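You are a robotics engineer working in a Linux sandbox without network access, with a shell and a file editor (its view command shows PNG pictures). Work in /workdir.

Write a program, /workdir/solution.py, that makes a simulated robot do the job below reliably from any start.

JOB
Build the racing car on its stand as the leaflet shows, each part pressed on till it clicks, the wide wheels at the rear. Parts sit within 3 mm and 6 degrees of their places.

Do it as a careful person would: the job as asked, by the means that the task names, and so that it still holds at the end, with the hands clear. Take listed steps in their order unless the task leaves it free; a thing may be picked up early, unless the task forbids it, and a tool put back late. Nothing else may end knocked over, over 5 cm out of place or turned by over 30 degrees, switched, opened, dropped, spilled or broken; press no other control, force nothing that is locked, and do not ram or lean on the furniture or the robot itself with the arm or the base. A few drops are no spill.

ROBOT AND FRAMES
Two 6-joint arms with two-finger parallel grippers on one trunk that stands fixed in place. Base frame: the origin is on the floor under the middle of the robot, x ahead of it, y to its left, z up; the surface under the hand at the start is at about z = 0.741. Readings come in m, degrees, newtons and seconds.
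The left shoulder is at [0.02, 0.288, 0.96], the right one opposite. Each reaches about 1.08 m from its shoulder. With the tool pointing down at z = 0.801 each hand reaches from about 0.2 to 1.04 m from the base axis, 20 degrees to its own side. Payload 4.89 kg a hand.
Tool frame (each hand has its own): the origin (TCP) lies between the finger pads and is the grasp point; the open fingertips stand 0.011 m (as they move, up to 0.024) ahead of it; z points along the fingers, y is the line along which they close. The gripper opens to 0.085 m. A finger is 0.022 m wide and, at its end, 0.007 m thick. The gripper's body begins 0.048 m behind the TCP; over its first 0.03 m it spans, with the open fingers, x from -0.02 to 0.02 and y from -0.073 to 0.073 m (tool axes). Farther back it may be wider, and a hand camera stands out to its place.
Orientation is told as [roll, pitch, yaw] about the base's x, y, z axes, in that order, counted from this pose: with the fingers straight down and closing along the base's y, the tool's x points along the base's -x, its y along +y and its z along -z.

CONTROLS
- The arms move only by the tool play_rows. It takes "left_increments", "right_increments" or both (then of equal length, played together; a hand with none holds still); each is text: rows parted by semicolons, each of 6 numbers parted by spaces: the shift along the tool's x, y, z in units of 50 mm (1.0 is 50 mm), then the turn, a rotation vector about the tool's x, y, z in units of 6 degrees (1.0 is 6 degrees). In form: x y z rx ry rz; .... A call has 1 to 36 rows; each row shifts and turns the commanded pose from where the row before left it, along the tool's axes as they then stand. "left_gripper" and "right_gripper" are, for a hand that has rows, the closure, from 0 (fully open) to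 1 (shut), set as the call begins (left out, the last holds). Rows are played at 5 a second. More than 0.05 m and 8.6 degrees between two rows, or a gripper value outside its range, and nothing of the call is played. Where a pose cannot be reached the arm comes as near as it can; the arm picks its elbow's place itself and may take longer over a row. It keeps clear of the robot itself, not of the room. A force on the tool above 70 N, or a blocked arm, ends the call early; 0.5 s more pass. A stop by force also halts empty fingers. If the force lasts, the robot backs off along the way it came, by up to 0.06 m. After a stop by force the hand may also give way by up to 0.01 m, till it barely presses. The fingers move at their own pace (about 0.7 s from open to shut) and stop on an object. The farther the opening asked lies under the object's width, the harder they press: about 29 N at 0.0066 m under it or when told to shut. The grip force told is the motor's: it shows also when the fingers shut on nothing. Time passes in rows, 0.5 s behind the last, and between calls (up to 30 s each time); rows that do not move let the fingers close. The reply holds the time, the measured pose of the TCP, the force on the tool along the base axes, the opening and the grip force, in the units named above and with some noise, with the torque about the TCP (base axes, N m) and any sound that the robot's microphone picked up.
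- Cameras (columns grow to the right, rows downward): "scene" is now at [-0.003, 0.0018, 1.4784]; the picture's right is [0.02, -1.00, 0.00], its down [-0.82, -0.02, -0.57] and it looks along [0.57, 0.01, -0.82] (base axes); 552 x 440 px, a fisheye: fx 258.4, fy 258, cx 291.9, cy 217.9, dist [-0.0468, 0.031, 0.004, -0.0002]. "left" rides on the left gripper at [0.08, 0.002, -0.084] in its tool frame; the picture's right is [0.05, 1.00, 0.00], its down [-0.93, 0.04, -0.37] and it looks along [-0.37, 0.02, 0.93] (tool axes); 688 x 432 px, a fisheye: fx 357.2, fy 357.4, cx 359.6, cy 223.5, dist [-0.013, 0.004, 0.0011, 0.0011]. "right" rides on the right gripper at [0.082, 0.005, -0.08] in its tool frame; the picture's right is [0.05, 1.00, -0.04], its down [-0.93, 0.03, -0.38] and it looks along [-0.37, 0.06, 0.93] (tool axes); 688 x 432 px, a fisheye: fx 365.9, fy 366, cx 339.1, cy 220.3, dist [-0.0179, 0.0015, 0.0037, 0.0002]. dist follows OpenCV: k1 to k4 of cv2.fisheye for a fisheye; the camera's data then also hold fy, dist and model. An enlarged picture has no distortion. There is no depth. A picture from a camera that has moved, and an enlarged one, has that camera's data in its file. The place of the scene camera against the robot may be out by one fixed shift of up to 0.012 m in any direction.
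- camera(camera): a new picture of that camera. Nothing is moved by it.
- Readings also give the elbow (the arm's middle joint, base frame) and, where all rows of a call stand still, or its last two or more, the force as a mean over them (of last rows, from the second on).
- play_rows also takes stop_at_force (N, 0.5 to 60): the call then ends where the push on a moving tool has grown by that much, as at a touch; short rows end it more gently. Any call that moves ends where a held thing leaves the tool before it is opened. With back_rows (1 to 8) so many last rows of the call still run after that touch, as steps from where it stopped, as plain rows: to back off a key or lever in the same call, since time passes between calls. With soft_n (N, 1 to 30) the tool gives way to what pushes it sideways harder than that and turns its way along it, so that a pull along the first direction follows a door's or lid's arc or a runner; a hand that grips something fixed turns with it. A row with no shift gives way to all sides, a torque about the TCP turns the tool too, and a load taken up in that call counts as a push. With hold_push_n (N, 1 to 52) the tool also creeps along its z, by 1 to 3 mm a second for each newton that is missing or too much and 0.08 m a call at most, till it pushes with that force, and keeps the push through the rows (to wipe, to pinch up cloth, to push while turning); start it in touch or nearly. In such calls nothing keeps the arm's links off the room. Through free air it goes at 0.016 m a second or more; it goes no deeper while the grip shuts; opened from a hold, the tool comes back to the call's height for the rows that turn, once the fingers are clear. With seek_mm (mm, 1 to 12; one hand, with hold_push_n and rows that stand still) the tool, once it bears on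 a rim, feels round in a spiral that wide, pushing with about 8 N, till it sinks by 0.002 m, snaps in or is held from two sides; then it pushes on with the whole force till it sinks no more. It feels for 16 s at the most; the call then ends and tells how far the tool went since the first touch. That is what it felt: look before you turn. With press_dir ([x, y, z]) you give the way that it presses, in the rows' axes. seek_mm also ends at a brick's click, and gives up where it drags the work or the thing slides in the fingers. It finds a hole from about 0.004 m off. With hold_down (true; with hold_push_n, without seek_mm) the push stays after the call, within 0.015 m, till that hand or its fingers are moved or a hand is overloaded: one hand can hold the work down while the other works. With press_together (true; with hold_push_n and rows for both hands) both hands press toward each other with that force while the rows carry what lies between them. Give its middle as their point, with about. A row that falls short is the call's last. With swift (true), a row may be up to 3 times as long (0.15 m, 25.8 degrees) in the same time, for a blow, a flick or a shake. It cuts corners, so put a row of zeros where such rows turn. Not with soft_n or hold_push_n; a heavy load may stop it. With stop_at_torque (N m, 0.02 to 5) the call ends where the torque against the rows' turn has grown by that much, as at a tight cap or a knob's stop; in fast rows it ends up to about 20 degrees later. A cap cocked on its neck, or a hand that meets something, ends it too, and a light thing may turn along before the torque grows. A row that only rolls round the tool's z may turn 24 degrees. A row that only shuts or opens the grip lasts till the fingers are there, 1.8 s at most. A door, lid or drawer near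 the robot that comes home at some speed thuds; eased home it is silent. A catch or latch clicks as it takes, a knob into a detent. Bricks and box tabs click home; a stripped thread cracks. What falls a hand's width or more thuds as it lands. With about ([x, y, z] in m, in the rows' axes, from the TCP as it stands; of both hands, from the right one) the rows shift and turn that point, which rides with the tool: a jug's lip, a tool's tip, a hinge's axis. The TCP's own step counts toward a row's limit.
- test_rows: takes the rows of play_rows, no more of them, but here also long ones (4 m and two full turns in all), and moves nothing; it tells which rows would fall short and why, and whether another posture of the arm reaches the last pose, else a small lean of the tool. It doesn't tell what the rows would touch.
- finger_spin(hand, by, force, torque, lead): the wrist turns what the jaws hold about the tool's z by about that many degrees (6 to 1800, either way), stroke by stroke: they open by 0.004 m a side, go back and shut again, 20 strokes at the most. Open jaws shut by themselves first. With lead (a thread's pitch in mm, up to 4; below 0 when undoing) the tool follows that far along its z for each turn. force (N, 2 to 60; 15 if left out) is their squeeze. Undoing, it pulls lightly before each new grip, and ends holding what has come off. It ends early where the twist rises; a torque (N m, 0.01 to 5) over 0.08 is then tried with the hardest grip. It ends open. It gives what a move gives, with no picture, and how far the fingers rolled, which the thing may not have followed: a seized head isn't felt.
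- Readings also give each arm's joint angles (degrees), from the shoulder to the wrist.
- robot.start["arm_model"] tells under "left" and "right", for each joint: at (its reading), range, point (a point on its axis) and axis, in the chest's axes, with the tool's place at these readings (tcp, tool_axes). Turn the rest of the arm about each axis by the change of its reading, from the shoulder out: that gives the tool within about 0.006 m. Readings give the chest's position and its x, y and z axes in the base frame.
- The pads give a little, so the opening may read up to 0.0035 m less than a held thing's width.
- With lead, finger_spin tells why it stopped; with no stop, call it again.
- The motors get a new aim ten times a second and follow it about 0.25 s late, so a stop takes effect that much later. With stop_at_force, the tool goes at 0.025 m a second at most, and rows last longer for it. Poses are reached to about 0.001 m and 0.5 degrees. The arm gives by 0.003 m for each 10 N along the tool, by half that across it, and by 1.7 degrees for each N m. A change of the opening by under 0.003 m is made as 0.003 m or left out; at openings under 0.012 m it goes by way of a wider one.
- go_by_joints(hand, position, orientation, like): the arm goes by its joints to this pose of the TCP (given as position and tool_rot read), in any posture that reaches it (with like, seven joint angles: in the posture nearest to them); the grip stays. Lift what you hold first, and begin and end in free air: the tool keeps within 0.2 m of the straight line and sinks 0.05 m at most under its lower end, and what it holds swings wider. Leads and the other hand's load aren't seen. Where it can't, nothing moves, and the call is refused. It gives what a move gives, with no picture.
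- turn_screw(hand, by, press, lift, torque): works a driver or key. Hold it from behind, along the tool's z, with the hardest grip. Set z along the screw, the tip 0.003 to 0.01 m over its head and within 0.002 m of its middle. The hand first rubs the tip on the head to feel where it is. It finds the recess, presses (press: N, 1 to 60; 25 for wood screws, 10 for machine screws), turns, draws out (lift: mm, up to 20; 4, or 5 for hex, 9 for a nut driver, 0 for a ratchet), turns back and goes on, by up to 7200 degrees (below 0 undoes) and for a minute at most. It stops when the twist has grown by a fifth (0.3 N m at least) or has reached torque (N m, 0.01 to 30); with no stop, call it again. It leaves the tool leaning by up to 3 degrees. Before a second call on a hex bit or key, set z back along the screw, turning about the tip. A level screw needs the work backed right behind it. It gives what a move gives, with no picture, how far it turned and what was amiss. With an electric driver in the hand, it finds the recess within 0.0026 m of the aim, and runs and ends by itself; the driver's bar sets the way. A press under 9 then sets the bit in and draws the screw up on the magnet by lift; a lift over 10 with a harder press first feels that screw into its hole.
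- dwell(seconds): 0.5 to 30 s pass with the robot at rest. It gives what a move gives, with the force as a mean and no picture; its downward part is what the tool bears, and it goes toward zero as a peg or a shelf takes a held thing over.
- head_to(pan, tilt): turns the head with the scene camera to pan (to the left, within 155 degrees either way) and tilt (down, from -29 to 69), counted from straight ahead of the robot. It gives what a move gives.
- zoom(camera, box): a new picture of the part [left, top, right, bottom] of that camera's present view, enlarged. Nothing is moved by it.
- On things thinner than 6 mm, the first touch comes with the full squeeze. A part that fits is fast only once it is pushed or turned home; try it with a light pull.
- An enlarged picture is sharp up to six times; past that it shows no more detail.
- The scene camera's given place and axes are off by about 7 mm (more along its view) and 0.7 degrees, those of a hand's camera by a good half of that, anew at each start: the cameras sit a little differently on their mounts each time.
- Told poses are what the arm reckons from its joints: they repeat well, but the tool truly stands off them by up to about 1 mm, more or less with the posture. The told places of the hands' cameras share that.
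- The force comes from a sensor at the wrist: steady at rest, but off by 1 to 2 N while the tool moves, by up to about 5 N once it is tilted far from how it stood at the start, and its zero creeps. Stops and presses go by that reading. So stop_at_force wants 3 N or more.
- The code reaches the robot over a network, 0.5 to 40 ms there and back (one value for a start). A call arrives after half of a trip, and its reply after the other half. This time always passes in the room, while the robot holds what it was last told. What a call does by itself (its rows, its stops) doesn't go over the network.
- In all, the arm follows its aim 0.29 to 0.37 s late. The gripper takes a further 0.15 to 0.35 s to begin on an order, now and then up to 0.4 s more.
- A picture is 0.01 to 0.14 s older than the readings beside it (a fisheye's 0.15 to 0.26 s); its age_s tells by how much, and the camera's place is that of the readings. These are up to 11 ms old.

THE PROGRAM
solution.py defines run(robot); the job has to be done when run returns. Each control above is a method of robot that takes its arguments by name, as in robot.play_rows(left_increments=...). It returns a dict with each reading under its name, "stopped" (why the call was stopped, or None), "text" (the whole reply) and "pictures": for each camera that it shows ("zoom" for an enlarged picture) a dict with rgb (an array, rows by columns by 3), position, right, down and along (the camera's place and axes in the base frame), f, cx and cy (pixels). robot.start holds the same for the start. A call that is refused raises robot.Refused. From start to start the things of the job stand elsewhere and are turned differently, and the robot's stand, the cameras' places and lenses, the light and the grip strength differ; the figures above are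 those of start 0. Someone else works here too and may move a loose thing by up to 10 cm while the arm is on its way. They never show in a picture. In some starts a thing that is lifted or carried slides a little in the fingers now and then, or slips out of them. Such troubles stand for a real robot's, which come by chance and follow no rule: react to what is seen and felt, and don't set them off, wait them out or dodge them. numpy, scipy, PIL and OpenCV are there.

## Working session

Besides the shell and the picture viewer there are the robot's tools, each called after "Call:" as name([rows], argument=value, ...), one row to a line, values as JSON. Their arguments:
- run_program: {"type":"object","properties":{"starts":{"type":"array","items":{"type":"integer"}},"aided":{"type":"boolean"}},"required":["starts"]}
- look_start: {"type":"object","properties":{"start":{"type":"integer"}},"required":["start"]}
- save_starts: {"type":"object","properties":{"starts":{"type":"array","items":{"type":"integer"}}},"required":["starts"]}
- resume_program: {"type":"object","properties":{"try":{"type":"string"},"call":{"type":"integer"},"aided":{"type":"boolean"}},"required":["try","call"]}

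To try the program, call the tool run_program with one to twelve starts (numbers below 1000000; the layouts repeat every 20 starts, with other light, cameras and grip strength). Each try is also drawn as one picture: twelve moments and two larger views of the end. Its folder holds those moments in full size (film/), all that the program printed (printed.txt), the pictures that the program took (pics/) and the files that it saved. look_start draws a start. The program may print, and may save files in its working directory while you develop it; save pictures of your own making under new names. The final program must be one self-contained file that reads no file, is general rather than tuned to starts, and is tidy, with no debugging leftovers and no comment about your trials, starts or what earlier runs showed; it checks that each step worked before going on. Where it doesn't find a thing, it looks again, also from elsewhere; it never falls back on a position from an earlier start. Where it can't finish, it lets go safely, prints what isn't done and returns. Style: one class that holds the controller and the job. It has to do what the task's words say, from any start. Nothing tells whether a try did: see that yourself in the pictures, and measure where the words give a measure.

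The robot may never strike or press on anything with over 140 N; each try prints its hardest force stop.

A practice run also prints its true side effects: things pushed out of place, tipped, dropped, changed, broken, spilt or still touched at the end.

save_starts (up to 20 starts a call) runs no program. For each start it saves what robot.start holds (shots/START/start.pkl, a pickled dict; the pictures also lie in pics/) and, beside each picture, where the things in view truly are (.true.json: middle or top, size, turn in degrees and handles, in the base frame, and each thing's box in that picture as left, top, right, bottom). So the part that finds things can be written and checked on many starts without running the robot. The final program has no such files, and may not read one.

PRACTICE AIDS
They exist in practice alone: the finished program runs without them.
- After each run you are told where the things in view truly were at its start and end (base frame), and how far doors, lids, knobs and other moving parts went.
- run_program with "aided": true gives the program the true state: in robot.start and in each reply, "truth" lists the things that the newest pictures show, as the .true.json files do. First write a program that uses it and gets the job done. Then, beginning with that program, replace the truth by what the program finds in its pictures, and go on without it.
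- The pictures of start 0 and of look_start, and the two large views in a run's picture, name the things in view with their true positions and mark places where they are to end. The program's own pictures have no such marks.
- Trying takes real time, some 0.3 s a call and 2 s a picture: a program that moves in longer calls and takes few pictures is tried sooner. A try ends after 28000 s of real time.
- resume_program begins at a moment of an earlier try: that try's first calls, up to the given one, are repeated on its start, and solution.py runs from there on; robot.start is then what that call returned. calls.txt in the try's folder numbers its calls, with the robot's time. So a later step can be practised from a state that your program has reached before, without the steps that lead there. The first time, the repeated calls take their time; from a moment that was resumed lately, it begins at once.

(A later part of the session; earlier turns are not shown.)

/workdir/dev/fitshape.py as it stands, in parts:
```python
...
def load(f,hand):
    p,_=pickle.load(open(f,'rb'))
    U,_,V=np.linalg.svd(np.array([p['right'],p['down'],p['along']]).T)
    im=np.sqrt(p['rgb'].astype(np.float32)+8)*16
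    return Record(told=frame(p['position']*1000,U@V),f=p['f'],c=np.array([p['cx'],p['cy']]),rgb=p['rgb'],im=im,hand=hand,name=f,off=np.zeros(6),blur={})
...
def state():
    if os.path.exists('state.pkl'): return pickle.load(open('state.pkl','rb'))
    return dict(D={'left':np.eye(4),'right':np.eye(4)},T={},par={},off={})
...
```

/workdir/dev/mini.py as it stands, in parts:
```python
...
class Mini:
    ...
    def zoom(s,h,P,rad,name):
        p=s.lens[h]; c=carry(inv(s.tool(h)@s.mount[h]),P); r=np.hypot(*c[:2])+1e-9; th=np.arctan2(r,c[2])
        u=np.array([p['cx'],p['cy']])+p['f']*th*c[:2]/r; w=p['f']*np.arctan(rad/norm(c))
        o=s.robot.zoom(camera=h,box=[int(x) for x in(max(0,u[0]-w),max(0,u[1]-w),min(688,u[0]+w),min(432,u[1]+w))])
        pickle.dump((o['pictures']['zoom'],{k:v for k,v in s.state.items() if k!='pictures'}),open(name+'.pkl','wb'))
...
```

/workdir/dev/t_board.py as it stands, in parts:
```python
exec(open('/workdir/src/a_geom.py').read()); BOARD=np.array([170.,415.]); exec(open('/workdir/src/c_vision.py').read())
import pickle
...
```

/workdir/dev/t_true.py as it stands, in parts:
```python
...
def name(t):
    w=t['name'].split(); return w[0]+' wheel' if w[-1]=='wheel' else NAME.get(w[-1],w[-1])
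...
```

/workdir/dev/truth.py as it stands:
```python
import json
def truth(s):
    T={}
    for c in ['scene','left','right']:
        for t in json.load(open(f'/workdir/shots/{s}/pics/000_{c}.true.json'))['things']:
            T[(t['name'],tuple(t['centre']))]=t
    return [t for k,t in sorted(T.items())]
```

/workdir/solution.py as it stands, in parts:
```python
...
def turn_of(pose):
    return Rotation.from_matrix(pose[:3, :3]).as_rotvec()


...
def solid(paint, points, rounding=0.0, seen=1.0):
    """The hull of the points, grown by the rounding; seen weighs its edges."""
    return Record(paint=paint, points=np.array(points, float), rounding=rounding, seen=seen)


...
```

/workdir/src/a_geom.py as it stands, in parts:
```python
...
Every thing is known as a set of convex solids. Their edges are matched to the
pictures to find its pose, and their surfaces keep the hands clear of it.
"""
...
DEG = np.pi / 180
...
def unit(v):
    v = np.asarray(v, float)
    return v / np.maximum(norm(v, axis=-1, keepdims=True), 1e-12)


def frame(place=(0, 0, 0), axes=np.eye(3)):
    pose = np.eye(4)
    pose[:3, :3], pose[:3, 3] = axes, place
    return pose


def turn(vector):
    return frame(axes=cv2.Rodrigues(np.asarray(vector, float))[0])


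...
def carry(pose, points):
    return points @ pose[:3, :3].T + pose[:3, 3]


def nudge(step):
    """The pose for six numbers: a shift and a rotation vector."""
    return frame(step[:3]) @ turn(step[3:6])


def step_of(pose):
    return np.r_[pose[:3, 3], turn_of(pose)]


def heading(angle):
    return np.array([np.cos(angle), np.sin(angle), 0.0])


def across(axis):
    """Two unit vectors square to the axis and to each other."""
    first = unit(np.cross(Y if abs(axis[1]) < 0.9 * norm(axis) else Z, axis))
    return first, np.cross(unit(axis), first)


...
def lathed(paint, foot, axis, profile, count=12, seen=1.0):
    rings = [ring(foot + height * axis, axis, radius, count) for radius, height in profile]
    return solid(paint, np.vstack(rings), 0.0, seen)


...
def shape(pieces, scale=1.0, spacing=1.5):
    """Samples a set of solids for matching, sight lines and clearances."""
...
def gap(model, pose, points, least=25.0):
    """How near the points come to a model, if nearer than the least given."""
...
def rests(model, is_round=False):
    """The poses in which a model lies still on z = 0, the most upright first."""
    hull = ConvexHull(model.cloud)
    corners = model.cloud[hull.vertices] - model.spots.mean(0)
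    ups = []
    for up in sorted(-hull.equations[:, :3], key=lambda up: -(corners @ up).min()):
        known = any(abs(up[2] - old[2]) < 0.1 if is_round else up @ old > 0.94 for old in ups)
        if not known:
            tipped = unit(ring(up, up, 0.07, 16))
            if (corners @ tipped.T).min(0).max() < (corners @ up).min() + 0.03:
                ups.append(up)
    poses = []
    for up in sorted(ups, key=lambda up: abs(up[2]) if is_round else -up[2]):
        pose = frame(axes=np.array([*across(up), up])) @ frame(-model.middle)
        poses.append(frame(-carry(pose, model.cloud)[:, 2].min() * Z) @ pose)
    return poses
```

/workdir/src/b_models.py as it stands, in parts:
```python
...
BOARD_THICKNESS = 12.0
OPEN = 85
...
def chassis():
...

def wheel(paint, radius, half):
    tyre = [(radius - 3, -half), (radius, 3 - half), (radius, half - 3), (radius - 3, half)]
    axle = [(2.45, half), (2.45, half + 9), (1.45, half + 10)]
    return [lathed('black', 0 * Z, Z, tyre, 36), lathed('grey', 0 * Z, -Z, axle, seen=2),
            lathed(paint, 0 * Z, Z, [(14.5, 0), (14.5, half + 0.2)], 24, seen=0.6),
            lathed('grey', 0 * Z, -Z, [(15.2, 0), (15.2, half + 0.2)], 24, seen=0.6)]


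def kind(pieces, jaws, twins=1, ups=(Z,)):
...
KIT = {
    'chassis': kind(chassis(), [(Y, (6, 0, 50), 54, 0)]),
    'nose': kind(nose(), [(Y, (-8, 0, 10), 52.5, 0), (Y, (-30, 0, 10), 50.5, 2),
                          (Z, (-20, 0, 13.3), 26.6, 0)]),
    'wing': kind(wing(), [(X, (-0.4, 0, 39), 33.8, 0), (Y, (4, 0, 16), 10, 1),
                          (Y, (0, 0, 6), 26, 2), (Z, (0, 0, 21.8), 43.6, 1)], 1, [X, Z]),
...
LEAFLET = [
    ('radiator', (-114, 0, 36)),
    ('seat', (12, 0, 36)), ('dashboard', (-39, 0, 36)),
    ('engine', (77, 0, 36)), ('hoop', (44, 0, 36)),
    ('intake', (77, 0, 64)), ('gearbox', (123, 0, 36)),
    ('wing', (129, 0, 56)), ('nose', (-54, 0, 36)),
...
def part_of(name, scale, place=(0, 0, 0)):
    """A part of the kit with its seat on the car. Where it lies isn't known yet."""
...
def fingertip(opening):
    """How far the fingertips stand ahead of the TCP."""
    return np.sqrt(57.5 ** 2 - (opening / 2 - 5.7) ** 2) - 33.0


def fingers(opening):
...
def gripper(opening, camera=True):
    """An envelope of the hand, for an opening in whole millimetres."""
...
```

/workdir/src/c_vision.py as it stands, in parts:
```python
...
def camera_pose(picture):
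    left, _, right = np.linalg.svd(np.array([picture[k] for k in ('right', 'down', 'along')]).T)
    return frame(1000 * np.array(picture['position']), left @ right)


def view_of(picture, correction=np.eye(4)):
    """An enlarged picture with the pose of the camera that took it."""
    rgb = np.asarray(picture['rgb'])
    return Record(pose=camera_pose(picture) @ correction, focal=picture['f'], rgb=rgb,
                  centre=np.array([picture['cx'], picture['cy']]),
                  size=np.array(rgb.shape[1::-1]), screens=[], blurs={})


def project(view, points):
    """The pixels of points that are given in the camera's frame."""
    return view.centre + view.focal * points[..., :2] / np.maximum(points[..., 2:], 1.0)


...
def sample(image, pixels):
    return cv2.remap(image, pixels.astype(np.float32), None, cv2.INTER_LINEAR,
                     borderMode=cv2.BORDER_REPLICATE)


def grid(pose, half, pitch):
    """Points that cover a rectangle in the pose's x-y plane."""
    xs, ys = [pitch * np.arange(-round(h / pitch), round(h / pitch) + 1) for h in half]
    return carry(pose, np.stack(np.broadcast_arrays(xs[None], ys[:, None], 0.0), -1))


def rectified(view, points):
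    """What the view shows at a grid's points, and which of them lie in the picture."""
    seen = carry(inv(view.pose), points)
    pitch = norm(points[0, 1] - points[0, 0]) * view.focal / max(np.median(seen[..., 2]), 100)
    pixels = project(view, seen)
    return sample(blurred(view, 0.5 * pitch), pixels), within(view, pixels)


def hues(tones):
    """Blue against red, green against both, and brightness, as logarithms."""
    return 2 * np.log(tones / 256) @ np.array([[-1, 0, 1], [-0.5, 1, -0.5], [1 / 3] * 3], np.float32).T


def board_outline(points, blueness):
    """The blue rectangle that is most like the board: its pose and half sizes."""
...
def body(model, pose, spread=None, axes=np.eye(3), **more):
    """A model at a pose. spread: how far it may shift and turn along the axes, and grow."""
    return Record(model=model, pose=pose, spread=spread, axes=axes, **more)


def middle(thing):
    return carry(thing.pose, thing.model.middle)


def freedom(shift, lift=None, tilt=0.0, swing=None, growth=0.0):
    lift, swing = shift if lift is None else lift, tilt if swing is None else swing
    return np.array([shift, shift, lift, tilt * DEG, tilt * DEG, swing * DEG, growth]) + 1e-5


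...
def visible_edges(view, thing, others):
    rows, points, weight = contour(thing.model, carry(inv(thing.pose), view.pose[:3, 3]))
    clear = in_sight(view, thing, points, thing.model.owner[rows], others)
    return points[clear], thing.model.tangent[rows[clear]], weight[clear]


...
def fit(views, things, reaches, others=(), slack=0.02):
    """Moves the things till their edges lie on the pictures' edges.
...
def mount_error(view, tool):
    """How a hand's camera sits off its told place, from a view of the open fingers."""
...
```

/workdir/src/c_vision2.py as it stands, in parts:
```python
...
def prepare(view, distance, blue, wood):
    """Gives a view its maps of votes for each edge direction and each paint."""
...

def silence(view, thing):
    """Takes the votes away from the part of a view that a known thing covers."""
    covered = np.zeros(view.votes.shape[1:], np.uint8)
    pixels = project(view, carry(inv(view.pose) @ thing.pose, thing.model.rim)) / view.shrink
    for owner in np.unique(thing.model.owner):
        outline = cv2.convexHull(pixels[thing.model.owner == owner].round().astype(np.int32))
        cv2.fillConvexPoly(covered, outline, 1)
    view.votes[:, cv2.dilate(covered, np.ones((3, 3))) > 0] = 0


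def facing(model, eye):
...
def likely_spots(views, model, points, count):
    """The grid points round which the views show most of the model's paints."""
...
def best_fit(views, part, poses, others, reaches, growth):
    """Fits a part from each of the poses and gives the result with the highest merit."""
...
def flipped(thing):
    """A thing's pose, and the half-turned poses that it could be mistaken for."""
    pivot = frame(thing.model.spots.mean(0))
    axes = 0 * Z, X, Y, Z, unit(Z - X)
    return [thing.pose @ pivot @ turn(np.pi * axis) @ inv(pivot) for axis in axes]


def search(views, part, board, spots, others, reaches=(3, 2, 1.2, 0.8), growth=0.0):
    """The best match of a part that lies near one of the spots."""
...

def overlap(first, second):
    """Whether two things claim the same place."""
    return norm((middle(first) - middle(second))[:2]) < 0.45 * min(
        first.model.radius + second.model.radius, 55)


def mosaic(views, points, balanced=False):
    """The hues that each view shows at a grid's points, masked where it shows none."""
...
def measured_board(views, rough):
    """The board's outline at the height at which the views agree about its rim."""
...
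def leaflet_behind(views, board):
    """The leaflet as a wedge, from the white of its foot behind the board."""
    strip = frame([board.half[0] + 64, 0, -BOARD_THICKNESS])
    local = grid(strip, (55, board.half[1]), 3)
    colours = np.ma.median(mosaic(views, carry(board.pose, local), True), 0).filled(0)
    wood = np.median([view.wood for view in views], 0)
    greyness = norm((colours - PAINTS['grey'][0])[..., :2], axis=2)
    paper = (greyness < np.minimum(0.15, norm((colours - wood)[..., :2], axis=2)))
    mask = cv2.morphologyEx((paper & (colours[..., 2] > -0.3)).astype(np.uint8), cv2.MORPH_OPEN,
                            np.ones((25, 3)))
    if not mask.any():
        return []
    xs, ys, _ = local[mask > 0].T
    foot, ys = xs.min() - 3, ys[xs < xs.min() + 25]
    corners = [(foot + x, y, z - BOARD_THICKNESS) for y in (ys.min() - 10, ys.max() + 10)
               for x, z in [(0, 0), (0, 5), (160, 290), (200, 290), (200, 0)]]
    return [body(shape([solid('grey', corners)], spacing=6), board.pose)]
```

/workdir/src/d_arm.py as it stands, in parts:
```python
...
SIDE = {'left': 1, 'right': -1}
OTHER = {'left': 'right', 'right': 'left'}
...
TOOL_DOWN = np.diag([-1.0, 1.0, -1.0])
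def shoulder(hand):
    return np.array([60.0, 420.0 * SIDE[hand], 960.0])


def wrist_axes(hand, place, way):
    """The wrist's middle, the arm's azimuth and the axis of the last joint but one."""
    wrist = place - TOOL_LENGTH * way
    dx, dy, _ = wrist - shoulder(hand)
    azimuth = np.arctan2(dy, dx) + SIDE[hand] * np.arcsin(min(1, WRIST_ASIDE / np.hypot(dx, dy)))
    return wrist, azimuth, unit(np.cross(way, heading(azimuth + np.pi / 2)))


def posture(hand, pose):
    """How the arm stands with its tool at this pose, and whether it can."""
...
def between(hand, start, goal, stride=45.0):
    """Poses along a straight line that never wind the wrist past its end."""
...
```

View /workdir/pics/m.png

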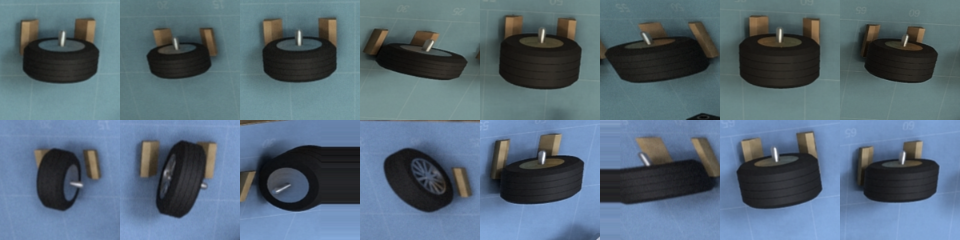

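```bash
cd /workdir && cat > dev/ed.py <<'EOF'
def sub(f,a,b):
    f='/workdir/'+f; s=open(f).read(); assert s.count(a)==1,(f,a[:60],s.count(a)); open(f,'w').write(s.replace(a,b))
def put(f,name,text):
    """replace def `name` (function or method) by text"""
    import re
    f='/workdir/'+f; L=open(f).read().split('\n'); idx=[i for i,l in enumerate(L) if re.match(r'( {4})?def %s\('%name,l)]
    ind=len(text.lstrip('\n'))-len(text.lstrip()) if text.strip() else None
    idx=[i for i in idx if ind is None or len(L[i])-len(L[i].lstrip())==ind]; assert len(idx)==1,(name,idx)
    i=idx[0]; ind=len(L[i])-len(L[i].lstrip()); j=i+1
    while j<len(L) and (not L[j].strip() or len(L[j])-len(L[j].lstrip())>ind): j+=1
    if text.strip():
        while not L[j-1].strip(): j-=1
    open(f,'w').write('\n'.join(L[:i]+(text.strip('\n').split('\n') if text.strip() else [])+L[j:]))
EOF
cd dev && python3 - <<'EOF'
from ed import *
put('src/b_models.py','wheel','''
def wheel(paint, radius, half):
    tyre = [(radius - 3, -half), (radius, 3 - half), (radius, half - 3), (radius - 3, half)]
    hub = [(15.2, -half - 0.2), (14.5, half + 0.2)]
    axle = [(2.45, half), (2.45, half + 9), (1.45, half + 10)]
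    return [lathed('black', 0 * Z, Z, tyre, 36), lathed(paint, 0 * Z, Z, hub, 24, seen=0.6),
            lathed('grey', 0 * Z, -Z, axle, seen=3)]
''')
put('src/c_vision2.py','silence','''
def silence(view, thing):
    """Takes the votes away from the part of a view that a known thing covers."""
    covered = np.zeros(view.votes.shape[1:], np.uint8)
    pixels = project(view, carry(inv(view.pose) @ thing.pose, thing.model.rim)) / view.shrink
    for owner in np.unique(thing.model.owner):
        outline = cv2.convexHull(pixels[thing.model.owner == owner].round().astype(np.int32))
        cv2.fillConvexPoly(covered, outline, 1)
    view.votes[:, cv2.dilate(covered, np.ones((3, 3))) > 0] = 0
''')
sub('src/c_vision2.py','(colours[..., 2] > -0.3)','(colours[..., 2] > -0.55)')
open('/workdir/src/c_vision2.py','a').write('''

def ground_hues(views, board):
    """The hues of the board and of the table, as one camera shows them."""
    local = grid(np.eye(4), board.half + 110, 4)
    colours = np.ma.median(mosaic(views, carry(board.pose, local)), 0)
    inside = (abs(local[..., :2]) < board.half - 30).all(2)
    outside = (abs(local[..., :2]) > board.half + 30).any(2) & (local[..., 0] < board.half[0])
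    return [np.ma.median(colours[where], 0).filled(0) for where in (inside, outside)]


def bumps_on(views, board):
    """The tops of the chocks: what is neither bare board nor a known thing in any view."""
    points = grid(board.pose @ frame(6 * Z), board.half - 8, 2)
    bare = seen = np.zeros(points.shape[:2], bool)
    for view, colours in zip(views, mosaic(views, points, True)):
        pixels = project(view, carry(inv(view.pose), points)) / view.shrink
        free = sample(cv2.erode(view.votes.any(0).astype(np.float32), np.ones((3, 3))), pixels) > 0.9
        seen, bare = seen | free, bare | (colours[..., 0].filled(-1) > -0.3)
    mask = cv2.morphologyEx((seen & ~bare).astype(np.uint8), cv2.MORPH_OPEN, np.ones((3, 3)))
    return points[mask > 0] + 2 * Z
''')
open('/workdir/src/d_arm.py','a').write('''

def along_arm(chain):
    return np.vstack([np.linspace(a, b, 9) for a, b in zip(chain, chain[1:])])


def slant(poses):
    """How far tools lean from straight down."""
    return np.arccos(np.clip(-poses[..., 2, 2], -1, 1))


def line(start, shift, stride):
    count = max(1, int(np.ceil(norm(shift) / stride)))
    return [frame(shift * k / count) @ start for k in range(1, count + 1)]


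# ---------------------------------------------------------------- grips

PAD = 11.0
HALF_TURN = turn(np.pi * Z)


def grips_of(part):
    """The ways to hold a part: tool poses in its frame, fingertip corners, widths and costs."""
    aside, deep = np.mgrid[-10:11:2, -9:19:1.5].reshape(2, -1, 1)
    grips = []
    for (axis, centre, width, cost), angle in product(part.jaws, np.arange(0, 360, 15) * DEG):
        way = carry(turn(angle * axis), across(axis)[0])
        base = frame(centre, np.c_[np.cross(axis, way), axis, way])
        x, y, z = carry(inv(base), part.model.cloud).T
        faces = [abs(side * y - width / 2) < 1.3 for side in (-1, 1)]
        touch = np.minimum(*[((abs(x[f] - aside) < PAD) & (abs(z[f] - deep + 18) < 18)).sum(1)
                             for f in faces])
        proud = abs(y) > width / 2 + 1.2
        blocked = ((abs(x[proud] - aside) < PAD + 1.5) & (z[proud] < deep + 1.5)).any(1)
        for k in np.flatnonzero((touch >= 9) & ~blocked):
            tip = base @ frame([aside[k, 0], 0, deep[k, 0]])
            corners = np.array(list(product((-PAD, PAD), (-width / 2 - 9, width / 2 + 9), [0])))
            grips.append((tip @ frame(-fingertip(width - 2) * Z), carry(tip, corners), width,
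                          cost + 20 / np.sqrt(min(touch[k], 90)) + 0.15 * abs(aside[k, 0])
                          + 0.06 * abs(deep[k, 0] - 10.5)))
    poses, corners, widths, costs = map(np.array, zip(*grips))
    return Record(poses=poses, corners=corners, widths=widths, costs=costs)


def strain(grips, pose, heights):
    """What each grip costs on a part at this pose, by its slant and its room over the ground."""
    leaning, room = slant(pose @ grips.poses), heights(carry(pose, grips.corners)).min(1)
    return np.where((leaning < 62 * DEG) & (room > 1.3), 6 * leaning ** 2 + tightness(room), np.inf)


def tightness(room):
    return 5 / np.maximum(room, 0.1)


def turnovers(part):
    """For each way that a part lies, how often it must be put down to stand upright."""
    usable = np.array([np.isfinite(strain(part.grips, lie, lambda p: p[..., 2]))
                       for lie in part.lies])
    counts = np.r_[0, np.full(len(usable) - 1, np.inf)]
    for _ in usable:
        counts = np.minimum(counts, np.where(usable @ usable.T, counts + 1, np.inf).min(1))
    return counts
''')
s=open('/workdir/src/d_arm.py').read(); open('/workdir/src/d_arm.py','w').write('\n\n'+s)
EOF
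cat > /workdir/src/e_motion.py <<'EOF'


# ---------------------------------------------------------------- the job

class CarBuilder:
    """Finds the kit and presses its parts onto the chassis in the leaflet's order.

    A step that didn't work raises RuntimeError; the part is then looked for and tried anew.
    """

    def __init__(self, robot):
        self.robot, self.state = robot, robot.start
        self.lenses = robot.start['pictures']
        self.mounts = {hand: inv(self.tool(hand)) @ camera_pose(self.lenses[hand]) for hand in SIDE}
        self.corrections = dict.fromkeys(SIDE, np.eye(4))
        self.held = dict.fromkeys(SIDE)
        self.ground_hues = {}
        self.board = self.car = None
        self.parts, self.leaflet, self.bumps = [], [], np.zeros((0, 3))
        self.scale, self.clicks = 0.96, 0

    # ------------------------------------------------------------ readings and rows

    def tool(self, hand):
        turned = Rotation.from_euler('xyz', self.state[f'{hand}_tool_rot'], degrees=True)
        return frame(1000 * np.array(self.state[f'{hand}_position']), turned.as_matrix() @ TOOL_DOWN)

    def width(self, hand):
        return 1000 * self.state[f'{hand}_gripper_width']

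    def force(self, hand):
        return np.array(self.state[f'{hand}_ft_force'])

    def play(self, paths, rest=0, openings=(), **options):
        """Leads each hand through its poses, and tells whether the move was stopped."""
        count, rows = max(map(len, paths.values())) + rest, {}
        for hand, path in paths.items():
            poses = [self.tool(hand), *path]
            poses += poses[-1:] * (count - len(path))
            steps = [step_of(inv(a) @ b) / np.repeat([50, 6 * DEG], 3)
                     for a, b in zip(poses, poses[1:])]
            rows[hand] = [' '.join(f'{value:.5f}' for value in step) for step in steps]
        for hand in openings:
            options[f'{hand}_gripper'] = float(np.clip(1 - openings[hand] / OPEN, 0, 1))
        for first in range(0, count, 36):
            orders = {f'{hand}_increments': '; '.join(rows[hand][first:first + 36]) for hand in rows}
            self.state = self.robot.play_rows(**orders, **options)
            self.clicks += 'click' in self.state['text']
            if self.state['stopped']:
                return True
        return False

    def open_to(self, hand, opening):
        rows = 3 + int(abs(opening - self.width(hand)) / 20)
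        self.play({hand: []}, rows, {hand: opening})

    def shift(self, hand, shift, stride, **options):
        return self.play({hand: line(self.tool(hand), shift, stride)}, **options)

    def settle(self, hand, goal, tolerance=0.25):
        """Goes the short way to a pose and takes out what the arm falls short."""
        for _ in range(4):
            start = self.tool(hand)
            miss = step_of(inv(start) @ goal)
            size = max(norm(miss[:3]), 60 * norm(miss[3:]))
            if size < tolerance:
                return
            shares = np.linspace(0, 1, 2 + int(size / 8))[1:]
            self.play({hand: [start @ nudge(share * miss) for share in shares]}, rest=2)
            self.check_hold(hand)
        if norm((goal - self.tool(hand))[:3, 3]) > 1.5 + tolerance:
            raise RuntimeError('the hand fell short of its pose')

    def check_hold(self, hand):
        held = self.held[hand]
        if held and self.width(hand) < held.width - min(6, held.width / 2):
            held.part.pose = self.held[hand] = None
            raise RuntimeError('it slipped out of the fingers')

    # ------------------------------------------------------------ keeping clear

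    def things(self, *but):
        """All that stands at a known place."""
        but += tuple(held.part for held in self.held.values() if held)
        loose = [part for part in self.parts if not part.mounted]
        return [thing for thing in [*self.leaflet, self.car, *loose]
                if thing and thing.pose is not None and not any(thing is b for b in but)]

    def cloud(self, *but):
        return np.vstack([self.bumps] + [carry(t.pose, t.model.coarse) for t in self.things(*but)])

    def heights(self, points):
        """How far points lie above the board or the table."""
        local = carry(inv(self.board.pose), points)
        return local[..., 2] + BOARD_THICKNESS * (abs(local[..., :2]) > self.board.half + 8).any(-1)

    def room(self, pose, opening, cloud):
        """How much room a hand has at this pose."""
        model = gripper(round(min(opening, OPEN)))
        return min(gap(model, pose, cloud), self.heights(carry(pose, model.rim)).min())

    def parking(self, hand):
        return frame([400, 380 * SIDE[hand], 1060], TOOL_DOWN)

    def effort(self, hand, pose, other=None):
        """How awkward a pose is for the arm; infinite if it is out of reach or unsafe."""
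        arm = posture(hand, pose)
        if not arm.fine:
            return np.inf
        wrist = carry(inv(self.board.pose), arm.chain[3:6])
        other = posture(OTHER[hand], self.parking(OTHER[hand]) if other is None else other)
        safe = (wrist[:, 2].min() > 80 and wrist[:, 0].max() < self.board.half[0] + 150
                and abs(wrist[:, 1]).max() < max(self.board.half[1] + 150, 0)
                and all(gap(t.model, t.pose, arm.chain[3:6], 70) == 70 for t in self.leaflet)
                and cdist(along_arm(arm.chain), along_arm(other.chain)).min() > 125)
        return (25 * DEG / arm.bend) ** 2 + (arm.roll / (150 * DEG)) ** 4 if safe else np.inf

    def travel(self, hand, goal, opening=None):
        """Takes a hand to a pose by the lowest way that is clear."""
        start, held, cloud = self.tool(hand), self.held[hand], self.cloud()
        wide = self.width(hand) if opening is None else max(opening, self.width(hand))

        def clear(pose):
            if held:
                at = pose @ inv(held.grip)
                low = self.heights(carry(at, held.part.model.coarse)).min()
                if min(low, gap(held.part.model, at, cloud)) < 10:
                    return False
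            return self.room(pose, wide, cloud) > 14

        for level in min(start[2, 3], goal[2, 3]) + np.arange(0, 300, 15):
            ends = [frame(max(0, level - pose[2, 3]) * Z) @ pose for pose in (start, goal)]
            if not self.board or all(map(clear, ends + between(hand, *ends, 15))):
                break
        stride = 18 if held else 40
        rise, sink = [(b - a)[:3, 3] for a, b in [(start, ends[0]), (ends[1], goal)]]
        stopped = rise.any() and self.shift(hand, rise, stride)
        path = between(hand, self.tool(hand), ends[1], stride)
        if sink.any():
            path += [ends[1]] + line(ends[1], sink, 15)
        stopped = stopped or self.play({hand: path}, 3, {} if opening is None else {hand: opening})
        self.check_hold(hand)
        if stopped:
            raise RuntimeError('the hand was stopped on its way')
        self.settle(hand, goal, 6)

    def park(self, hand):
        if norm(step_of(inv(self.tool(hand)) @ self.parking(hand))) > 10:
            self.travel(hand, self.parking(hand))

    def go(self, hand, goal, opening=None):
        self.park(OTHER[hand])
        self.travel(hand, goal, opening)
EOF
cat > /workdir/src/f_seeing.py <<'EOF'

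    # ------------------------------------------------------------ looking

    def look(self, hand, target, radius):
        """An enlarged picture of a ball round the target."""
        lens, tool = self.lenses[hand], self.tool(hand)
        seen = carry(inv(tool @ self.mounts[hand] @ self.corrections[hand]), target)
        pixel = [lens['cx'], lens['cy']] + lens['f'] * np.arccos(unit(seen)[2]) * unit(seen[:2])
        size = np.array(np.shape(lens['rgb'])[1::-1])
        half = min(lens['f'] * np.arctan(radius / norm(seen)), size[1] / 2)
        pixel = np.clip(pixel, half, size - half)
        reply = self.robot.zoom(camera=hand, box=[int(v) for v in (*pixel - half, *pixel + half)])
        view = view_of(reply['pictures']['zoom'], self.corrections[hand])
        view.screens = [body(gripper(round(self.width(hand)), camera=False), tool)]
        if hand in self.ground_hues:
            prepare(view, norm(seen), *self.ground_hues[hand])
        return view

    def viewpoint(self, hand, target, way, distance):
        """A safe pose from which the hand's camera sees the target about along that way."""
        cloud, outward = self.cloud(), unit((target - shoulder(hand)) * [1, 1, 0])
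        changes = product(np.arange(0, 1.7, 0.1), (0, -20, 20), (1, 1.2, 1.5))
        for lean, swing, farther in sorted(changes, key=lambda c: c[0] + abs(c[1]) / 150 + c[2]):
            sight = unit(way + lean * outward)
            side = carry(turn(swing * DEG * Z), np.cross(Z, way))
            side = unit(side - sight * (side @ sight))
            pose = (frame(target - farther * distance * sight, np.c_[np.cross(side, sight), side, sight])
                    @ turn(14 * DEG * Y) @ frame(-self.mounts[hand][:3, 3]))
            if np.isfinite(self.effort(hand, pose)) and self.room(pose, OPEN, cloud) > 24:
                return pose
        raise RuntimeError('there is no place to look from')

    def look_round(self, hand, target, distance, radius):
        """Pictures of the target from three sides."""
        dx, dy, _ = target - shoulder(hand)
        views = []
        for angle in np.arctan2(dy, dx) + np.array([-110, 0, 110]) * DEG:
            pose = self.viewpoint(hand, target, unit(0.6 * heading(angle) - Z), distance)
            self.go(hand, pose, None if self.held[hand] else OPEN)
            views.append(self.look(hand, target, radius))
        return views

    def find_board(self):
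        """Finds the board roughly with the scene camera."""
        lens, points = self.lenses['scene'], grid(frame([720, 0, 750]), (450, 850), 5)
        box_ = [int(lens[axis] + half) for half in (-175, 175) for axis in ('cx', 'cy')]
        for pan, tilt in [(0, 45), (-12, 40), (12, 50)]:
            self.robot.head_to(pan=pan, tilt=tilt)
            self.state = self.robot.dwell(seconds=0.6)
            view = view_of(self.robot.zoom(camera='scene', box=box_)['pictures']['zoom'])
            self.board = board_outline(points, hues(rectified(view, points)[0])[..., 0])
            if self.board:
                return
        raise RuntimeError('the board was not found')

    def calibrate(self, hand):
        """Finds how the hand's camera sits by looking at the fingers."""
        for place in [(-220, 250, 250), (-150, 150, 280), (-260, 330, 230)]:
            place = carry(self.board.pose, np.multiply(place, [1, SIDE[hand], 1]))
            self.go(hand, frame(np.maximum(place, [480, -np.inf, 0]), TOOL_DOWN), OPEN)
            view = self.look(hand, carry(self.tool(hand), 5 * Z), 67.5)
            view.screens = []
            correction, match = mount_error(view, self.tool(hand))
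            if match > 0.6:
                self.corrections[hand] = correction
                return
        raise RuntimeError(f'the {hand} camera does not show the fingers')

    def sweep(self, hand, spread):
        """Overlapping pictures of that hand's half of the board."""
        def cell(across_, along):
            return carry(self.board.pose, spread * np.array([across_, SIDE[hand] * along, 0]))

        views = []
        for across_, along in [(-148, 390), (128, 390), (128, 130), (-148, 130)]:
            way = unit((0.28 + across_ / 1700) * self.board.pose[:3, 0] - Z)
            self.go(hand, self.viewpoint(hand, cell(across_, along), way, 450), OPEN)
            views += [self.look(hand, cell(across_, a), 175 * spread) for a in (along, 520 - along)]
        if hand not in self.ground_hues:
            self.ground_hues[hand] = ground_hues(views, self.board)
            for view in views:
                prepare(view, 470, *self.ground_hues[hand])
        return views

    def survey(self, spread=1.0):
        """Looks over the whole workplace and finds the car and every loose part."""
        views = [view for hand in SIDE for view in self.sweep(hand, spread)]
        first = not self.parts
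        if first:
            self.board = measured_board(views, self.board) or self.board
            self.leaflet = leaflet_behind(views, self.board)
        for view, thing in product(views, self.leaflet):
            silence(view, thing)
        points = grid(self.board.pose @ frame(12 * Z), spread * (self.board.half + 130), 4)
        self.find_car(views, points)
        if first:
            self.measure_car()
        for view in views:
            silence(view, self.car)
        self.find_parts(views, points)
        if first:
            self.bumps = bumps_on(views, self.board)

    def find_car(self, views, points):
        spots = likely_spots(views, self.car.model, points, 3)
        found = search(views, self.car, self.board, spots, self.leaflet, (5, 3, 2, 1.2, 0.8),
                       0.0 if self.parts else 0.04)
        if found.merit < 0.25:
            raise RuntimeError('the chassis was not found')
        self.stand_car(found.pose)

    def stand_car(self, pose):
        """Takes a fitted pose for the car, which stands level, and any growth as the kit's scale."""
        growth = norm(pose[:3, 0])
        if abs(growth - 1) > 1e-5:
            self.scale *= growth
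            self.car = part_of('chassis', self.scale)
        level = turn(np.arctan2(pose[1, 0], pose[0, 0]) * Z)
        self.car.pose = frame(carry(pose, 36 * Z / growth) - 36 * Z) @ level

    def measure_car(self):
        """Takes the kit's scale and the board's height from close pictures of the chassis."""
        centre = middle(self.car)
        views = self.look_round(nearer_hand(centre), centre, 330, 160)
        thing = body(self.car.model, self.car.pose, freedom(4, swing=3, growth=0.02))
        fit(views, [thing], (3, 2, 1.2, 0.8, 0.5), slack=0.1)
        self.stand_car(thing.pose)
        self.board.pose[2, 3] = self.car.pose[2, 3]
        self.parts = [part_of(name, self.scale, place) for name, place in LEAFLET]

    def find_parts(self, views, points):
        """Gives each loose part a pose. The clearest and largest finds are taken first."""
        def accept(part, found):
            rivals = [other for other in self.things(self.car, *self.leaflet)] + part.mistakes
            if not any(overlap(found, rival) for rival in rivals):
                part.pose = found.pose
                for view in views:
                    silence(view, found)

        loose = [part for part in self.parts if not part.mounted]
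        former = [(part, best_fit(views, part, [part.pose], self.things(part), (2, 1.2, 0.8), 0))
                  for part in loose if part.pose is not None]
        for part in loose:
            part.pose = None
        for part, found in former:
            if found.merit > 0.45:
                accept(part, found)
        for least, smallest in [(0.55, 26), (0.45, 18), (0.45, 0), (0.35, 0), (0.15, 0)]:
            finds = []
            for part in loose:
                if part.pose is None and part.model.radius > smallest * self.scale:
                    spots = [spot for spot in likely_spots(views, part.model, points, 3 if least > 0.5 else 8)
                             if all(norm(spot - middle(m)) > 25 for m in part.mistakes)]
                    finds.append((part, search(views, part, self.board, spots, self.things())))
            finds.sort(key=lambda find: -find[1].merit - 0.2 * find[0].round)
            for part, found in finds:
                if found.merit > least:
                    accept(part, found)

    def inspect(self, part):
        """Looks at a part closely and tells whether it is there; gives the pictures."""
        centre, others = middle(part), self.things(part)
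        views = self.look_round(nearer_hand(centre), centre, 240, part.model.radius + 30)
        fine = 2, 1.2, 0.8, 0.5
        found = best_fit(views, part, flipped(part), others, fine, 0)
        found = max(found, search(views, part, self.board, [centre], others, (3, *fine)),
                    key=lambda result: result.merit)
        if found.merit < 0.3:
            part.mistakes.append(body(part.model, part.pose))
            part.pose = None
            return []
        part.pose = at_rest(part, found.pose)
        return views

    def locate(self, part):
        """Makes sure where a part lies, and looks for it farther afield if need be."""
        for spread in (1.0, 1.0, 1.15, 1.3, 0.9):
            if part.pose is None:
                self.survey(spread)
            views = part.pose is not None and self.inspect(part)
            if views:
                part.mistakes = []
                return views
        raise RuntimeError('it was not found')
EOF
cd /workdir/dev && python3 - <<'EOF'
from ed import *
sub('src/d_arm.py','''def wrist_axes(''','''def nearer_hand(place):
    return 'left' if place[1] > 0 else 'right'


def wrist_axes(''')
sub('src/c_vision2.py','''def overlap(''','''def at_rest(part, pose):
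    """A fitted pose, levelled if the part lies flat; a wheel's x is turned upward."""
    if part.round:
        pose = pose @ turn(np.arctan2(pose[2, 1], pose[2, 0]) * Z)
    up = max((pose[:3, :3] @ lie[2, :3] for lie in part.lies), key=lambda up: up[2])
    pivot = frame(carry(pose, part.model.middle))
    return pivot @ turn(np.cross(up, Z)) @ inv(pivot) @ pose if up[2] > np.cos(4 * DEG) else pose


def overlap(''')
sub('src/a_geom.py','''        pose = frame(axes=np.array([*across(up), up])) @ frame(-model.middle)''','''        up = np.array([norm(up[:2]), 0, up[2]]) if is_round else up
        pose = frame(axes=np.array([*across(up), up])) @ frame(-model.middle)''')
EOF
python3 -c "
from lib import *
for n in KIT:
    t=time.time(); p=part_of(n,.94); p.grips=grips_of(p); print(n,round(p.model.radius/.94),len(p.grips.costs),'%.1fs'%(time.time()-t),*['%s:%.0f'%(l[2,:3].round(1)+0,c) for l,c in zip(p.lies,turnovers(p))])
"
```

```text
Traceback (most recent call last):
  File "<string>", line 2, in <module>
    from lib import *
  File "/workdir/dev/lib.py", line 3, in <module>
    for _f in sorted(glob.glob('/workdir/src/[a-z]_*.py')): exec(compile(open(_f).read(),_f,'exec'))
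                                                                 ~~~~~~~^^^^^^^^^^^^^^^^^^^^^^^^^^^
  File "/workdir/src/f_seeing.py", line 4
    def look(self, hand, target, radius):
IndentationError: unexpected indent
```

```bash
cd /workdir && cat > src/g_job.py <<'EOF'

    # ------------------------------------------------------------ planning

    def plan(self, part, goals, steepest=np.pi):
        """The easiest way to take a part to one of the goals, which differ only in place and yaw."""
        def cost_at(hand, pose, width, opening, cloud):
            cost = self.effort(hand, pose)
            if np.isfinite(cost):
                ahead = fingertip(width) - fingertip(opening)
                room = self.room(pose @ frame(ahead * Z), opening, cloud)
                cost += tightness(room) if room > 1 else np.inf
            return cost

        grips, here, there = part.grips, self.cloud(), self.cloud(part)
        poses = [part.pose @ twin for twin in part.twins]
        costs = grips.costs + strain(grips, goals[0], self.heights)
        costs[slant(goals[0] @ grips.poses) > steepest] = np.inf
        costs = np.array([costs + strain(grips, pose, self.heights) for pose in poses])
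        best, least = None, np.inf
        for twin, k in zip(*np.unravel_index(costs.argsort(None), costs.shape)):
            if costs[twin, k] + 2 >= least:
                break
            width = grips.widths[k]
            for hand, grip in product(SIDE, (grips.poses[k], grips.poses[k] @ HALF_TURN)):
                taking, opening = min((cost_at(hand, poses[twin] @ grip, width, width + more, here),
                                       width + more) for more in (14, 8))
                for goal in goals if costs[twin, k] + taking < least else []:
                    cost = costs[twin, k] + taking + cost_at(hand, goal @ grip, width, width + 6, there)
                    cost += 0.2 * norm(turn_of(goal @ inv(poses[twin])))
                    if cost < least:
                        best, least = Record(part=part, hand=hand, grip=grip, width=width, goal=goal,
                                             opening=opening, pose=poses[twin]), cost
        return best

    def free_places(self, part):
        """Bare places on the board, well within reach, at which a part can be put down."""
        points = grid(self.board.pose, self.board.half - part.model.radius - 25, 15).reshape(-1, 3)
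        room = KDTree(self.cloud(part)[:, :2]).query(points[:, :2])[0] - part.model.radius
        reach = norm(points - shoulder(nearer_hand(middle(part))), axis=1)
        cost = (norm(points - middle(part), axis=1) + 3 * np.maximum(reach - 780, 0)
                + 10 * np.maximum(45 - room, 0) + np.where(room > 8, 0, np.inf))
        places = []
        while len(places) < 2 and np.isfinite(cost.min()):
            places.append(points[cost.argmin()])
            cost[norm(points - places[-1], axis=1) < 60] = np.inf
        return places

    def plan_put_down(self, part):
        """A way to put a part down in the clear, as nearly upright as it can be."""
        counts, places = turnovers(part), self.free_places(part)
        for index in np.argsort(counts, kind='stable')[:np.isfinite(counts).sum()]:
            goals = [frame(place) @ turn(angle * DEG * Z) @ part.lies[index]
                     for place in places for angle in range(0, 360, 45)]
            move = goals and self.plan(part, goals)
            if move:
                return move
        return None

    def plan_mounting(self, part):
        return self.plan(part, [self.car.pose @ part.seat], 20 * DEG)

    # ------------------------------------------------------------ handling

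    def pick(self, move):
        """Takes the part, after a last look from just over it."""
        hand, part = move.hand, move.part
        back = frame(-way_out(move) * Z)
        self.go(hand, move.pose @ move.grip @ back, move.opening)
        view = self.look(hand, middle(part), part.model.radius + 15)
        seen = body(part.model, move.pose, freedom(3, 0.1, 0.3, 5))
        fit([view], [seen], (3, 2, 1.2, 0.8, 0.5), self.things(part))
        if seen.match < 0.3:
            raise RuntimeError('it is no longer where it lay')
        part.pose, goal = seen.pose, seen.pose @ move.grip
        near = goal @ frame(-6 * Z)
        self.settle(hand, goal @ back, 0.8)
        if self.shift(hand, (near - self.tool(hand))[:3, 3], 4, rest=2, stop_at_force=6):
            self.settle(hand, goal @ back, 3)
            raise RuntimeError('the fingers met something beside it')
        self.settle(hand, goal, 0.4)
        self.open_to(hand, move.width - 10)
        self.play({hand: []}, 2)
        move.grip = inv(part.pose) @ self.tool(hand)
        if abs(self.width(hand) - move.width + 1) > 4.5:
            self.let_go(move)
            raise RuntimeError('the fingers did not close on it as meant')
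        self.held[hand] = move
        self.shift(hand, 20 * Z, 5)
        self.check_hold(hand)

    def let_go(self, move):
        """Opens the fingers a little and draws them off the part."""
        self.held[move.hand] = None
        self.open_to(move.hand, max(move.width, self.width(move.hand)) + 6)
        self.shift(move.hand, -way_out(move) * self.tool(move.hand)[:3, 2], 8)

    def put_down(self, move):
        hand = move.hand
        self.go(hand, frame(15 * Z) @ move.goal @ move.grip)
        self.sight(move)
        self.settle(hand, frame(5 * Z) @ move.goal @ move.grip, 0.8)
        self.shift(hand, -8 * Z, 0.7, rest=2, stop_at_force=3)
        move.part.pose = self.tool(hand) @ inv(move.grip)
        self.let_go(move)

    def sight(self, move, with_car=False):
        """Measures how the part sits in the fingers, and the car in the same picture."""
        hand, part, tool = move.hand, move.part, self.tool(move.hand)
        held = body(part.model, tool @ inv(move.grip), freedom(0.5, tilt=1.5), tool[:3, :3])
        car = body(self.car.model, self.car.pose, freedom(3, 0.3, swing=3))
        target = (middle(held) + (self.car.pose @ part.seat)[:3, 3]) / 2 if with_car else middle(held)
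        view = self.look(hand, target, 70)
        fit([view], [held, car][:1 + with_car], (3, 2, 1.2, 0.8, 0.5, 0.4))
        move.grip = inv(held.pose) @ tool
        self.car.pose = car.pose
        return view, held, car

    def mount(self, move):
        """Brings the held part over its seat and presses it on till it clicks."""
        hand, part = move.hand, move.part

        def over(height):
            return self.car.pose @ part.seat @ frame(height * Z) @ move.grip

        self.go(hand, over(35))
        self.sight(move, True)
        self.settle(hand, over(35), 1)
        self.settle(hand, over(11), 0.6)
        self.sight(move, True)
        self.settle(hand, over(9), 0.15)
        clicks = self.clicks
        for force in (4, 10, 18, 28, 40):
            left = (self.tool(hand) - over(0))[2, 3]
            self.shift(hand, -(max(left, 0) + 1 + 0.35 * force) * Z, 0.6, rest=2, stop_at_force=force)
            if self.clicks > clicks or (self.tool(hand) - over(0))[2, 3] > 5.5:
                break
        self.sight(move, True)
        self.let_go(move)
        if self.clicks == clicks:
            raise RuntimeError('it did not click')
        self.attach(part)

    def attach(self, part):
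        """Makes a mounted part a piece of the car's model."""
        part.mounted = True
        self.car.pieces = self.car.pieces + [
            solid(p.paint, carry(part.seat, p.points * self.scale) / self.scale, p.rounding, p.seen)
            for p in part.pieces]
        self.car.model = shape(self.car.pieces, self.scale)

    def build_in(self, part):
        part.grips = grips_of(part)
        for _ in range(4):
            self.locate(part)
            move = self.plan_mounting(part)
            if move:
                self.pick(move)
                return self.mount(move)
            move = self.plan_put_down(part)
            if not move:
                raise RuntimeError('there is no way to take it')
            self.pick(move)
            self.put_down(move)

    def get_ready(self):
        for hand in SIDE:
            self.park(hand)
        self.find_board()
        for hand in SIDE:
            self.calibrate(hand)
        self.car = part_of('chassis', self.scale)
        self.survey()

    def run(self):
        self.get_ready()
        for part in self.parts:
            self.build_in(part)


def run(robot):
    CarBuilder(robot).run()
EOF
cat >> src/d_arm.py <<'EOF'


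def way_out(move):
    """How far the hand must draw back from its grip to be clear of the part."""
    return fingertip(move.width) - carry(inv(move.grip), move.part.model.rim)[:, 2].min() + 14
EOF
cat > dev/debug.py <<'EOF'


import pickle, time, traceback, os
np.set_printoptions(suppress=True,linewidth=200,precision=2)
def six(T): return (step_of(T)*[1,1,1,57.3,57.3,57.3]).round(2)+0
def overlay(v,things,size=400,others=(),crop=True,gamma=.7):
    im=(255*(v.rgb[:,:,::-1]/255.)**gamma).astype(np.uint8)
    U=[project(v,carry(inv(v.pose)@t.pose,visible_edges(v,t,[*things,*others])[0])) for t in things]
    u=project(v,carry(inv(v.pose)@things[0].pose,things[0].model.cloud))
    lo,hi=(u.min(0),u.max(0)) if crop else (np.zeros(2),v.size*1.)
    k=size/((hi-lo).max()*(1.4 if crop else 1)); A=np.c_[-np.eye(2)*k,size/2+k*(lo+hi)/2]
    im=cv2.warpAffine(im,A,(size,size),flags=cv2.INTER_LINEAR)
    for u,c in zip(U,[(0,255,0),(255,0,255),(0,255,255)]*9):
        for p in u@A[:,:2].T+A[:,2]: cv2.circle(im,tuple(int(x) for x in np.round(p*16)),10,c,-1,cv2.LINE_AA,4)
    return im
class Spy:
    def __init__(s,r): s.r=r; s.start=r.start; s.Refused=r.Refused; s.n=0; s.truth={}; s.log=open('log.txt','w'); s.shots=0
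    def __getattr__(s,k):
        def f(**a):
            o=getattr(s.r,k)(**a); s.n+=1
            if k in('zoom','camera'): s.shots+=1; s.truth=o.get('truth') or []; print(s.n,k,a,file=s.log)
            else:
                hs=[h for h in SIDE if h+'_increments' in a]
                print(s.n,k,'t%.1f'%o.get('time',0),{q:(v.count(';')+1 if 'incr' in q else np.round(v,2).tolist()) for q,v in a.items()},*['%s p%s r%s F%s T%s w%.1f g%.0f'%(h[0],np.array(o[h+'_position'])*1000,np.array(o[h+'_tool_rot']),np.array(o[h+'_ft_force']),np.array(o[h+'_torque']),o[h+'_gripper_width']*1000,o[h+'_gripper_force']) for h in hs],o.get('stopped') or '',[l for l in o['text'].split('\n') if not l.startswith(('left_','right_','time','chest','head'))] or '',file=s.log,flush=True)
            return o
        return f
class Dev(CarBuilder):
    def say(s,*a): print('#%d'%s.robot.n,*a,file=s.out,flush=True); print('##',*a,file=s.robot.log,flush=True)
    def snap(s):
        for p in [s.car,*s.parts]: p.model.sketches.clear()
        pickle.dump({k:v for k,v in vars(s).items() if k not in('robot','state','out')},open('snap%d.pkl'%s.robot.n,'wb')); s.say('snap t%.0f cpu%.0f'%(s.state['time'],time.process_time()))
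    def save(s,name,ims): cv2.imwrite('v%04d_%s.jpg'%(s.robot.n,name.replace(' ','')),np.hstack(ims))
    def err(s,p,pose=None):
        T=[t for t in s.robot.truth if all(w in t['name'] for w in p.name.split())]
        return min((np.array(t['centre'])*1000-carry(p.pose if pose is None else pose,p.model.middle) for t in T),key=norm).round(1) if T else ''
    def survey(s,*a):
        super().survey(*a); s.say('survey scale %.4f'%s.scale,'car',six(s.car.pose)[[0,1,2,5]],'bumps',len(s.bumps),'missing',[p.name for p in s.parts if p.pose is None and not p.mounted])
    def look_round(s,*a):
        s.robot.last=super().look_round(*a); return s.robot.last
    def inspect(s,p):
        old=p.pose; r=super().inspect(p); s.say('inspect',p.name,*((middle(p).round(),'up',p.pose[2,:3].round(2)+0,'moved %.1f %.0f'%(norm(middle(p)-carry(old,p.model.middle)),norm(turn_of(inv(old)@p.pose))/DEG),s.err(p)) if p.pose is not None else ('NOT THERE',carry(old,p.model.middle).round())),'m%.2f'%max(MERITS[-3:]))
        s.save('in_'+p.name,[overlay(v,[body(p.model,old if p.pose is None else p.pose)],300) for v in s.robot.last]); return r
    def pick(s,m):
        s.say('pick',m.part.name,m.hand,'w%.1f+%.0f'%(m.width,m.opening-m.width),'tip',carry(m.grip,fingertip(m.width)*Z).round(1)+0,'z',m.grip[:3,2].round(2)+0,'x',m.grip[:3,0].round(1)+0,'slant %.0f %.0f'%(slant(m.pose@m.grip)/DEG,slant(m.goal@m.grip)/DEG))
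        super().pick(m); s.say('  held w%.1f'%s.width(m.hand),'fix',six(inv(m.pose)@m.part.pose),'match %.2f'%MATCH[-1])
    def sight(s,m,*a):
        g,c=m.grip,s.car.pose; k=len(FITS)
        try: return super().sight(m,*a)
        finally:
            v=FITS[-1][0][0]; held=body(m.part.model,s.tool(m.hand)@inv(m.grip))
            s.say('  sight grip',six(inv(g)@m.grip),'car',six(inv(c)@s.car.pose)[[0,1,2,5]],'at',six(inv(s.car.pose@m.part.seat)@held.pose) if a else '','m',np.array(MATCH[-2:]))
            s.save('si_'+m.part.name,[overlay(v,[held,s.car],600,crop=False)])
    def attach(s,p):
        super().attach(p); s.say('MOUNTED',p.name); s.snap()
    def get_ready(s):
        if RESUME: vars(s).update(pickle.load(open(RESUME,'rb'))); s.robot.n=int(RESUME.split('snap')[1][:-4])
        else: super().get_ready(); s.snap()
    def build_in(s,p):
        if not p.mounted and (not ONLY or p.name in ONLY): super().build_in(p)
MERITS=[]; MATCH=[]; FITS=[]
_best_fit=best_fit; _fit=fit
def best_fit(*a):
    r=_best_fit(*a); MERITS.append(r.merit); return r
def fit(views,things,*a,**k):
    _fit(views,things,*a,**k); MATCH.extend(t.match for t in things); FITS[:]=[(views,things)]
def run(robot):
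    d=Dev(Spy(robot)); d.out=open('out.txt','w')
    try: d.run()
    except Exception: d.say(traceback.format_exc()[-700:]); print('exception')
EOF
cat > dev/build.sh <<'EOF'
#!/bin/bash
# build.sh final | build.sh [RESUME path] [ONLY names,] [extra file]
cd /workdir
if [ "$1" = final ]; then cat src/[a-z]_*.py > solution.py
else (cat src/[a-z]_*.py dev/debug.py $3; echo "RESUME='$1'; ONLY=[n for n in '$2'.split(',') if n]") > solution.py; fi
python3 -m py_compile solution.py && wc -l solution.py
EOF
chmod +x dev/build.sh; cd dev; sed -i '3s/.*/open("\/tmp\/all.py","w").write("".join(open(_f).read() for _f in sorted(glob.glob("\/workdir\/src\/[a-z]_*.py")))); exec(compile("".join(open(_f).read() for _f in sorted(glob.glob("\/workdir\/src\/[a-z]_*.py"))),"\/tmp\/all.py","exec"))/' lib.py
python3 -c "
from lib import *
for n in KIT:
    t=time.time(); p=part_of(n,.94); p.grips=grips_of(p); print(n,round(p.model.radius/.94),len(p.grips.costs),'%.1fs'%(time.time()-t),*['%s:%.0f'%(l[2,:3].round(1)+0,c) for l,c in zip(p.lies,turnovers(p))])
"
```

```text
chassis 146 2180 0.2s [0. 0. 1.]:0
nose 57 12194 0.3s [0. 0. 1.]:0 [-1.  0.  0.]:1 [1. 0. 0.]:1 [ 0.1  0.  -1. ]:2
wing 54 9163 0.2s [0. 0. 1.]:0 [ 0.  -0.7  0.7]:1 [0.  0.7 0.7]:1 [-1.   0.   0.1]:2 [1.  0.  0.1]:2 [ 0.2  0.  -1. ]:3
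engine 34 9733 0.2s [0. 0. 1.]:0 [ 0.  -0.9  0.4]:1 [0.  0.9 0.4]:1 [-1.  0.  0.]:1 [1. 0. 0.]:1 [ 0.  0. -1.]:2
rear wheel 32 4715 0.2s [1. 0. 0.]:0 [0.4 0.  0.9]:1 [ 0.  0. -1.]:1
front wheel 27 4339 0.1s [1. 0. 0.]:0 [0.4 0.  0.9]:1 [ 0.  0. -1.]:1 [0. 0. 1.]:1
dashboard 28 9304 0.2s [0. 0. 1.]:0 [-0.8  0.   0.6]:1 [-1.  0.  0.]:1 [1. 0. 0.]:1 [0. 1. 0.]:1 [ 0. -1.  0.]:1 [-0.5 -0.5 -0.7]:2 [-0.4  0.6 -0.7]:2 [ 0.   0.6 -0.8]:2 [ 0.  -0.6 -0.8]:2 [ 0.  0. -1.]:2
seat 36 13941 0.2s [0. 0. 1.]:0 [0. 1. 0.]:1 [ 0. -1.  0.]:1 [-1.  0.  0.]:1 [ 0.7  0.  -0.7]:inf
intake 25 9597 0.2s [0. 0. 1.]:0 [0. 1. 0.]:1 [ 0. -1.  0.]:1 [-1.  0.  0.]:1 [1. 0. 0.]:1 [ 0.  0. -1.]:2
gearbox 28 9887 0.2s [0. 0. 1.]:0 [1. 0. 0.]:1 [ 0. -1.  0.]:1 [0. 1. 0.]:1 [-1.  0.  0.]:1 [-0.8  0.  -0.6]:2 [-0.2 -0.4 -0.9]:2 [-0.2  0.4 -0.9]:2 [ 0.  0. -1.]:2
radiator 16 8975 0.2s [0. 0. 1.]:0 [1. 0. 0.]:1 [-1.  0.  0.]:1 [0. 1. 0.]:1 [ 0. -1.  0.]:1 [ 0.  0. -1.]:2
hoop 39 6474 0.1s [0. 0. 1.]:0 [-1.  0.  0.]:inf [1. 0. 0.]:inf [ 0.  -1.  -0.1]:1 [ 0.   1.  -0.1]:1
```

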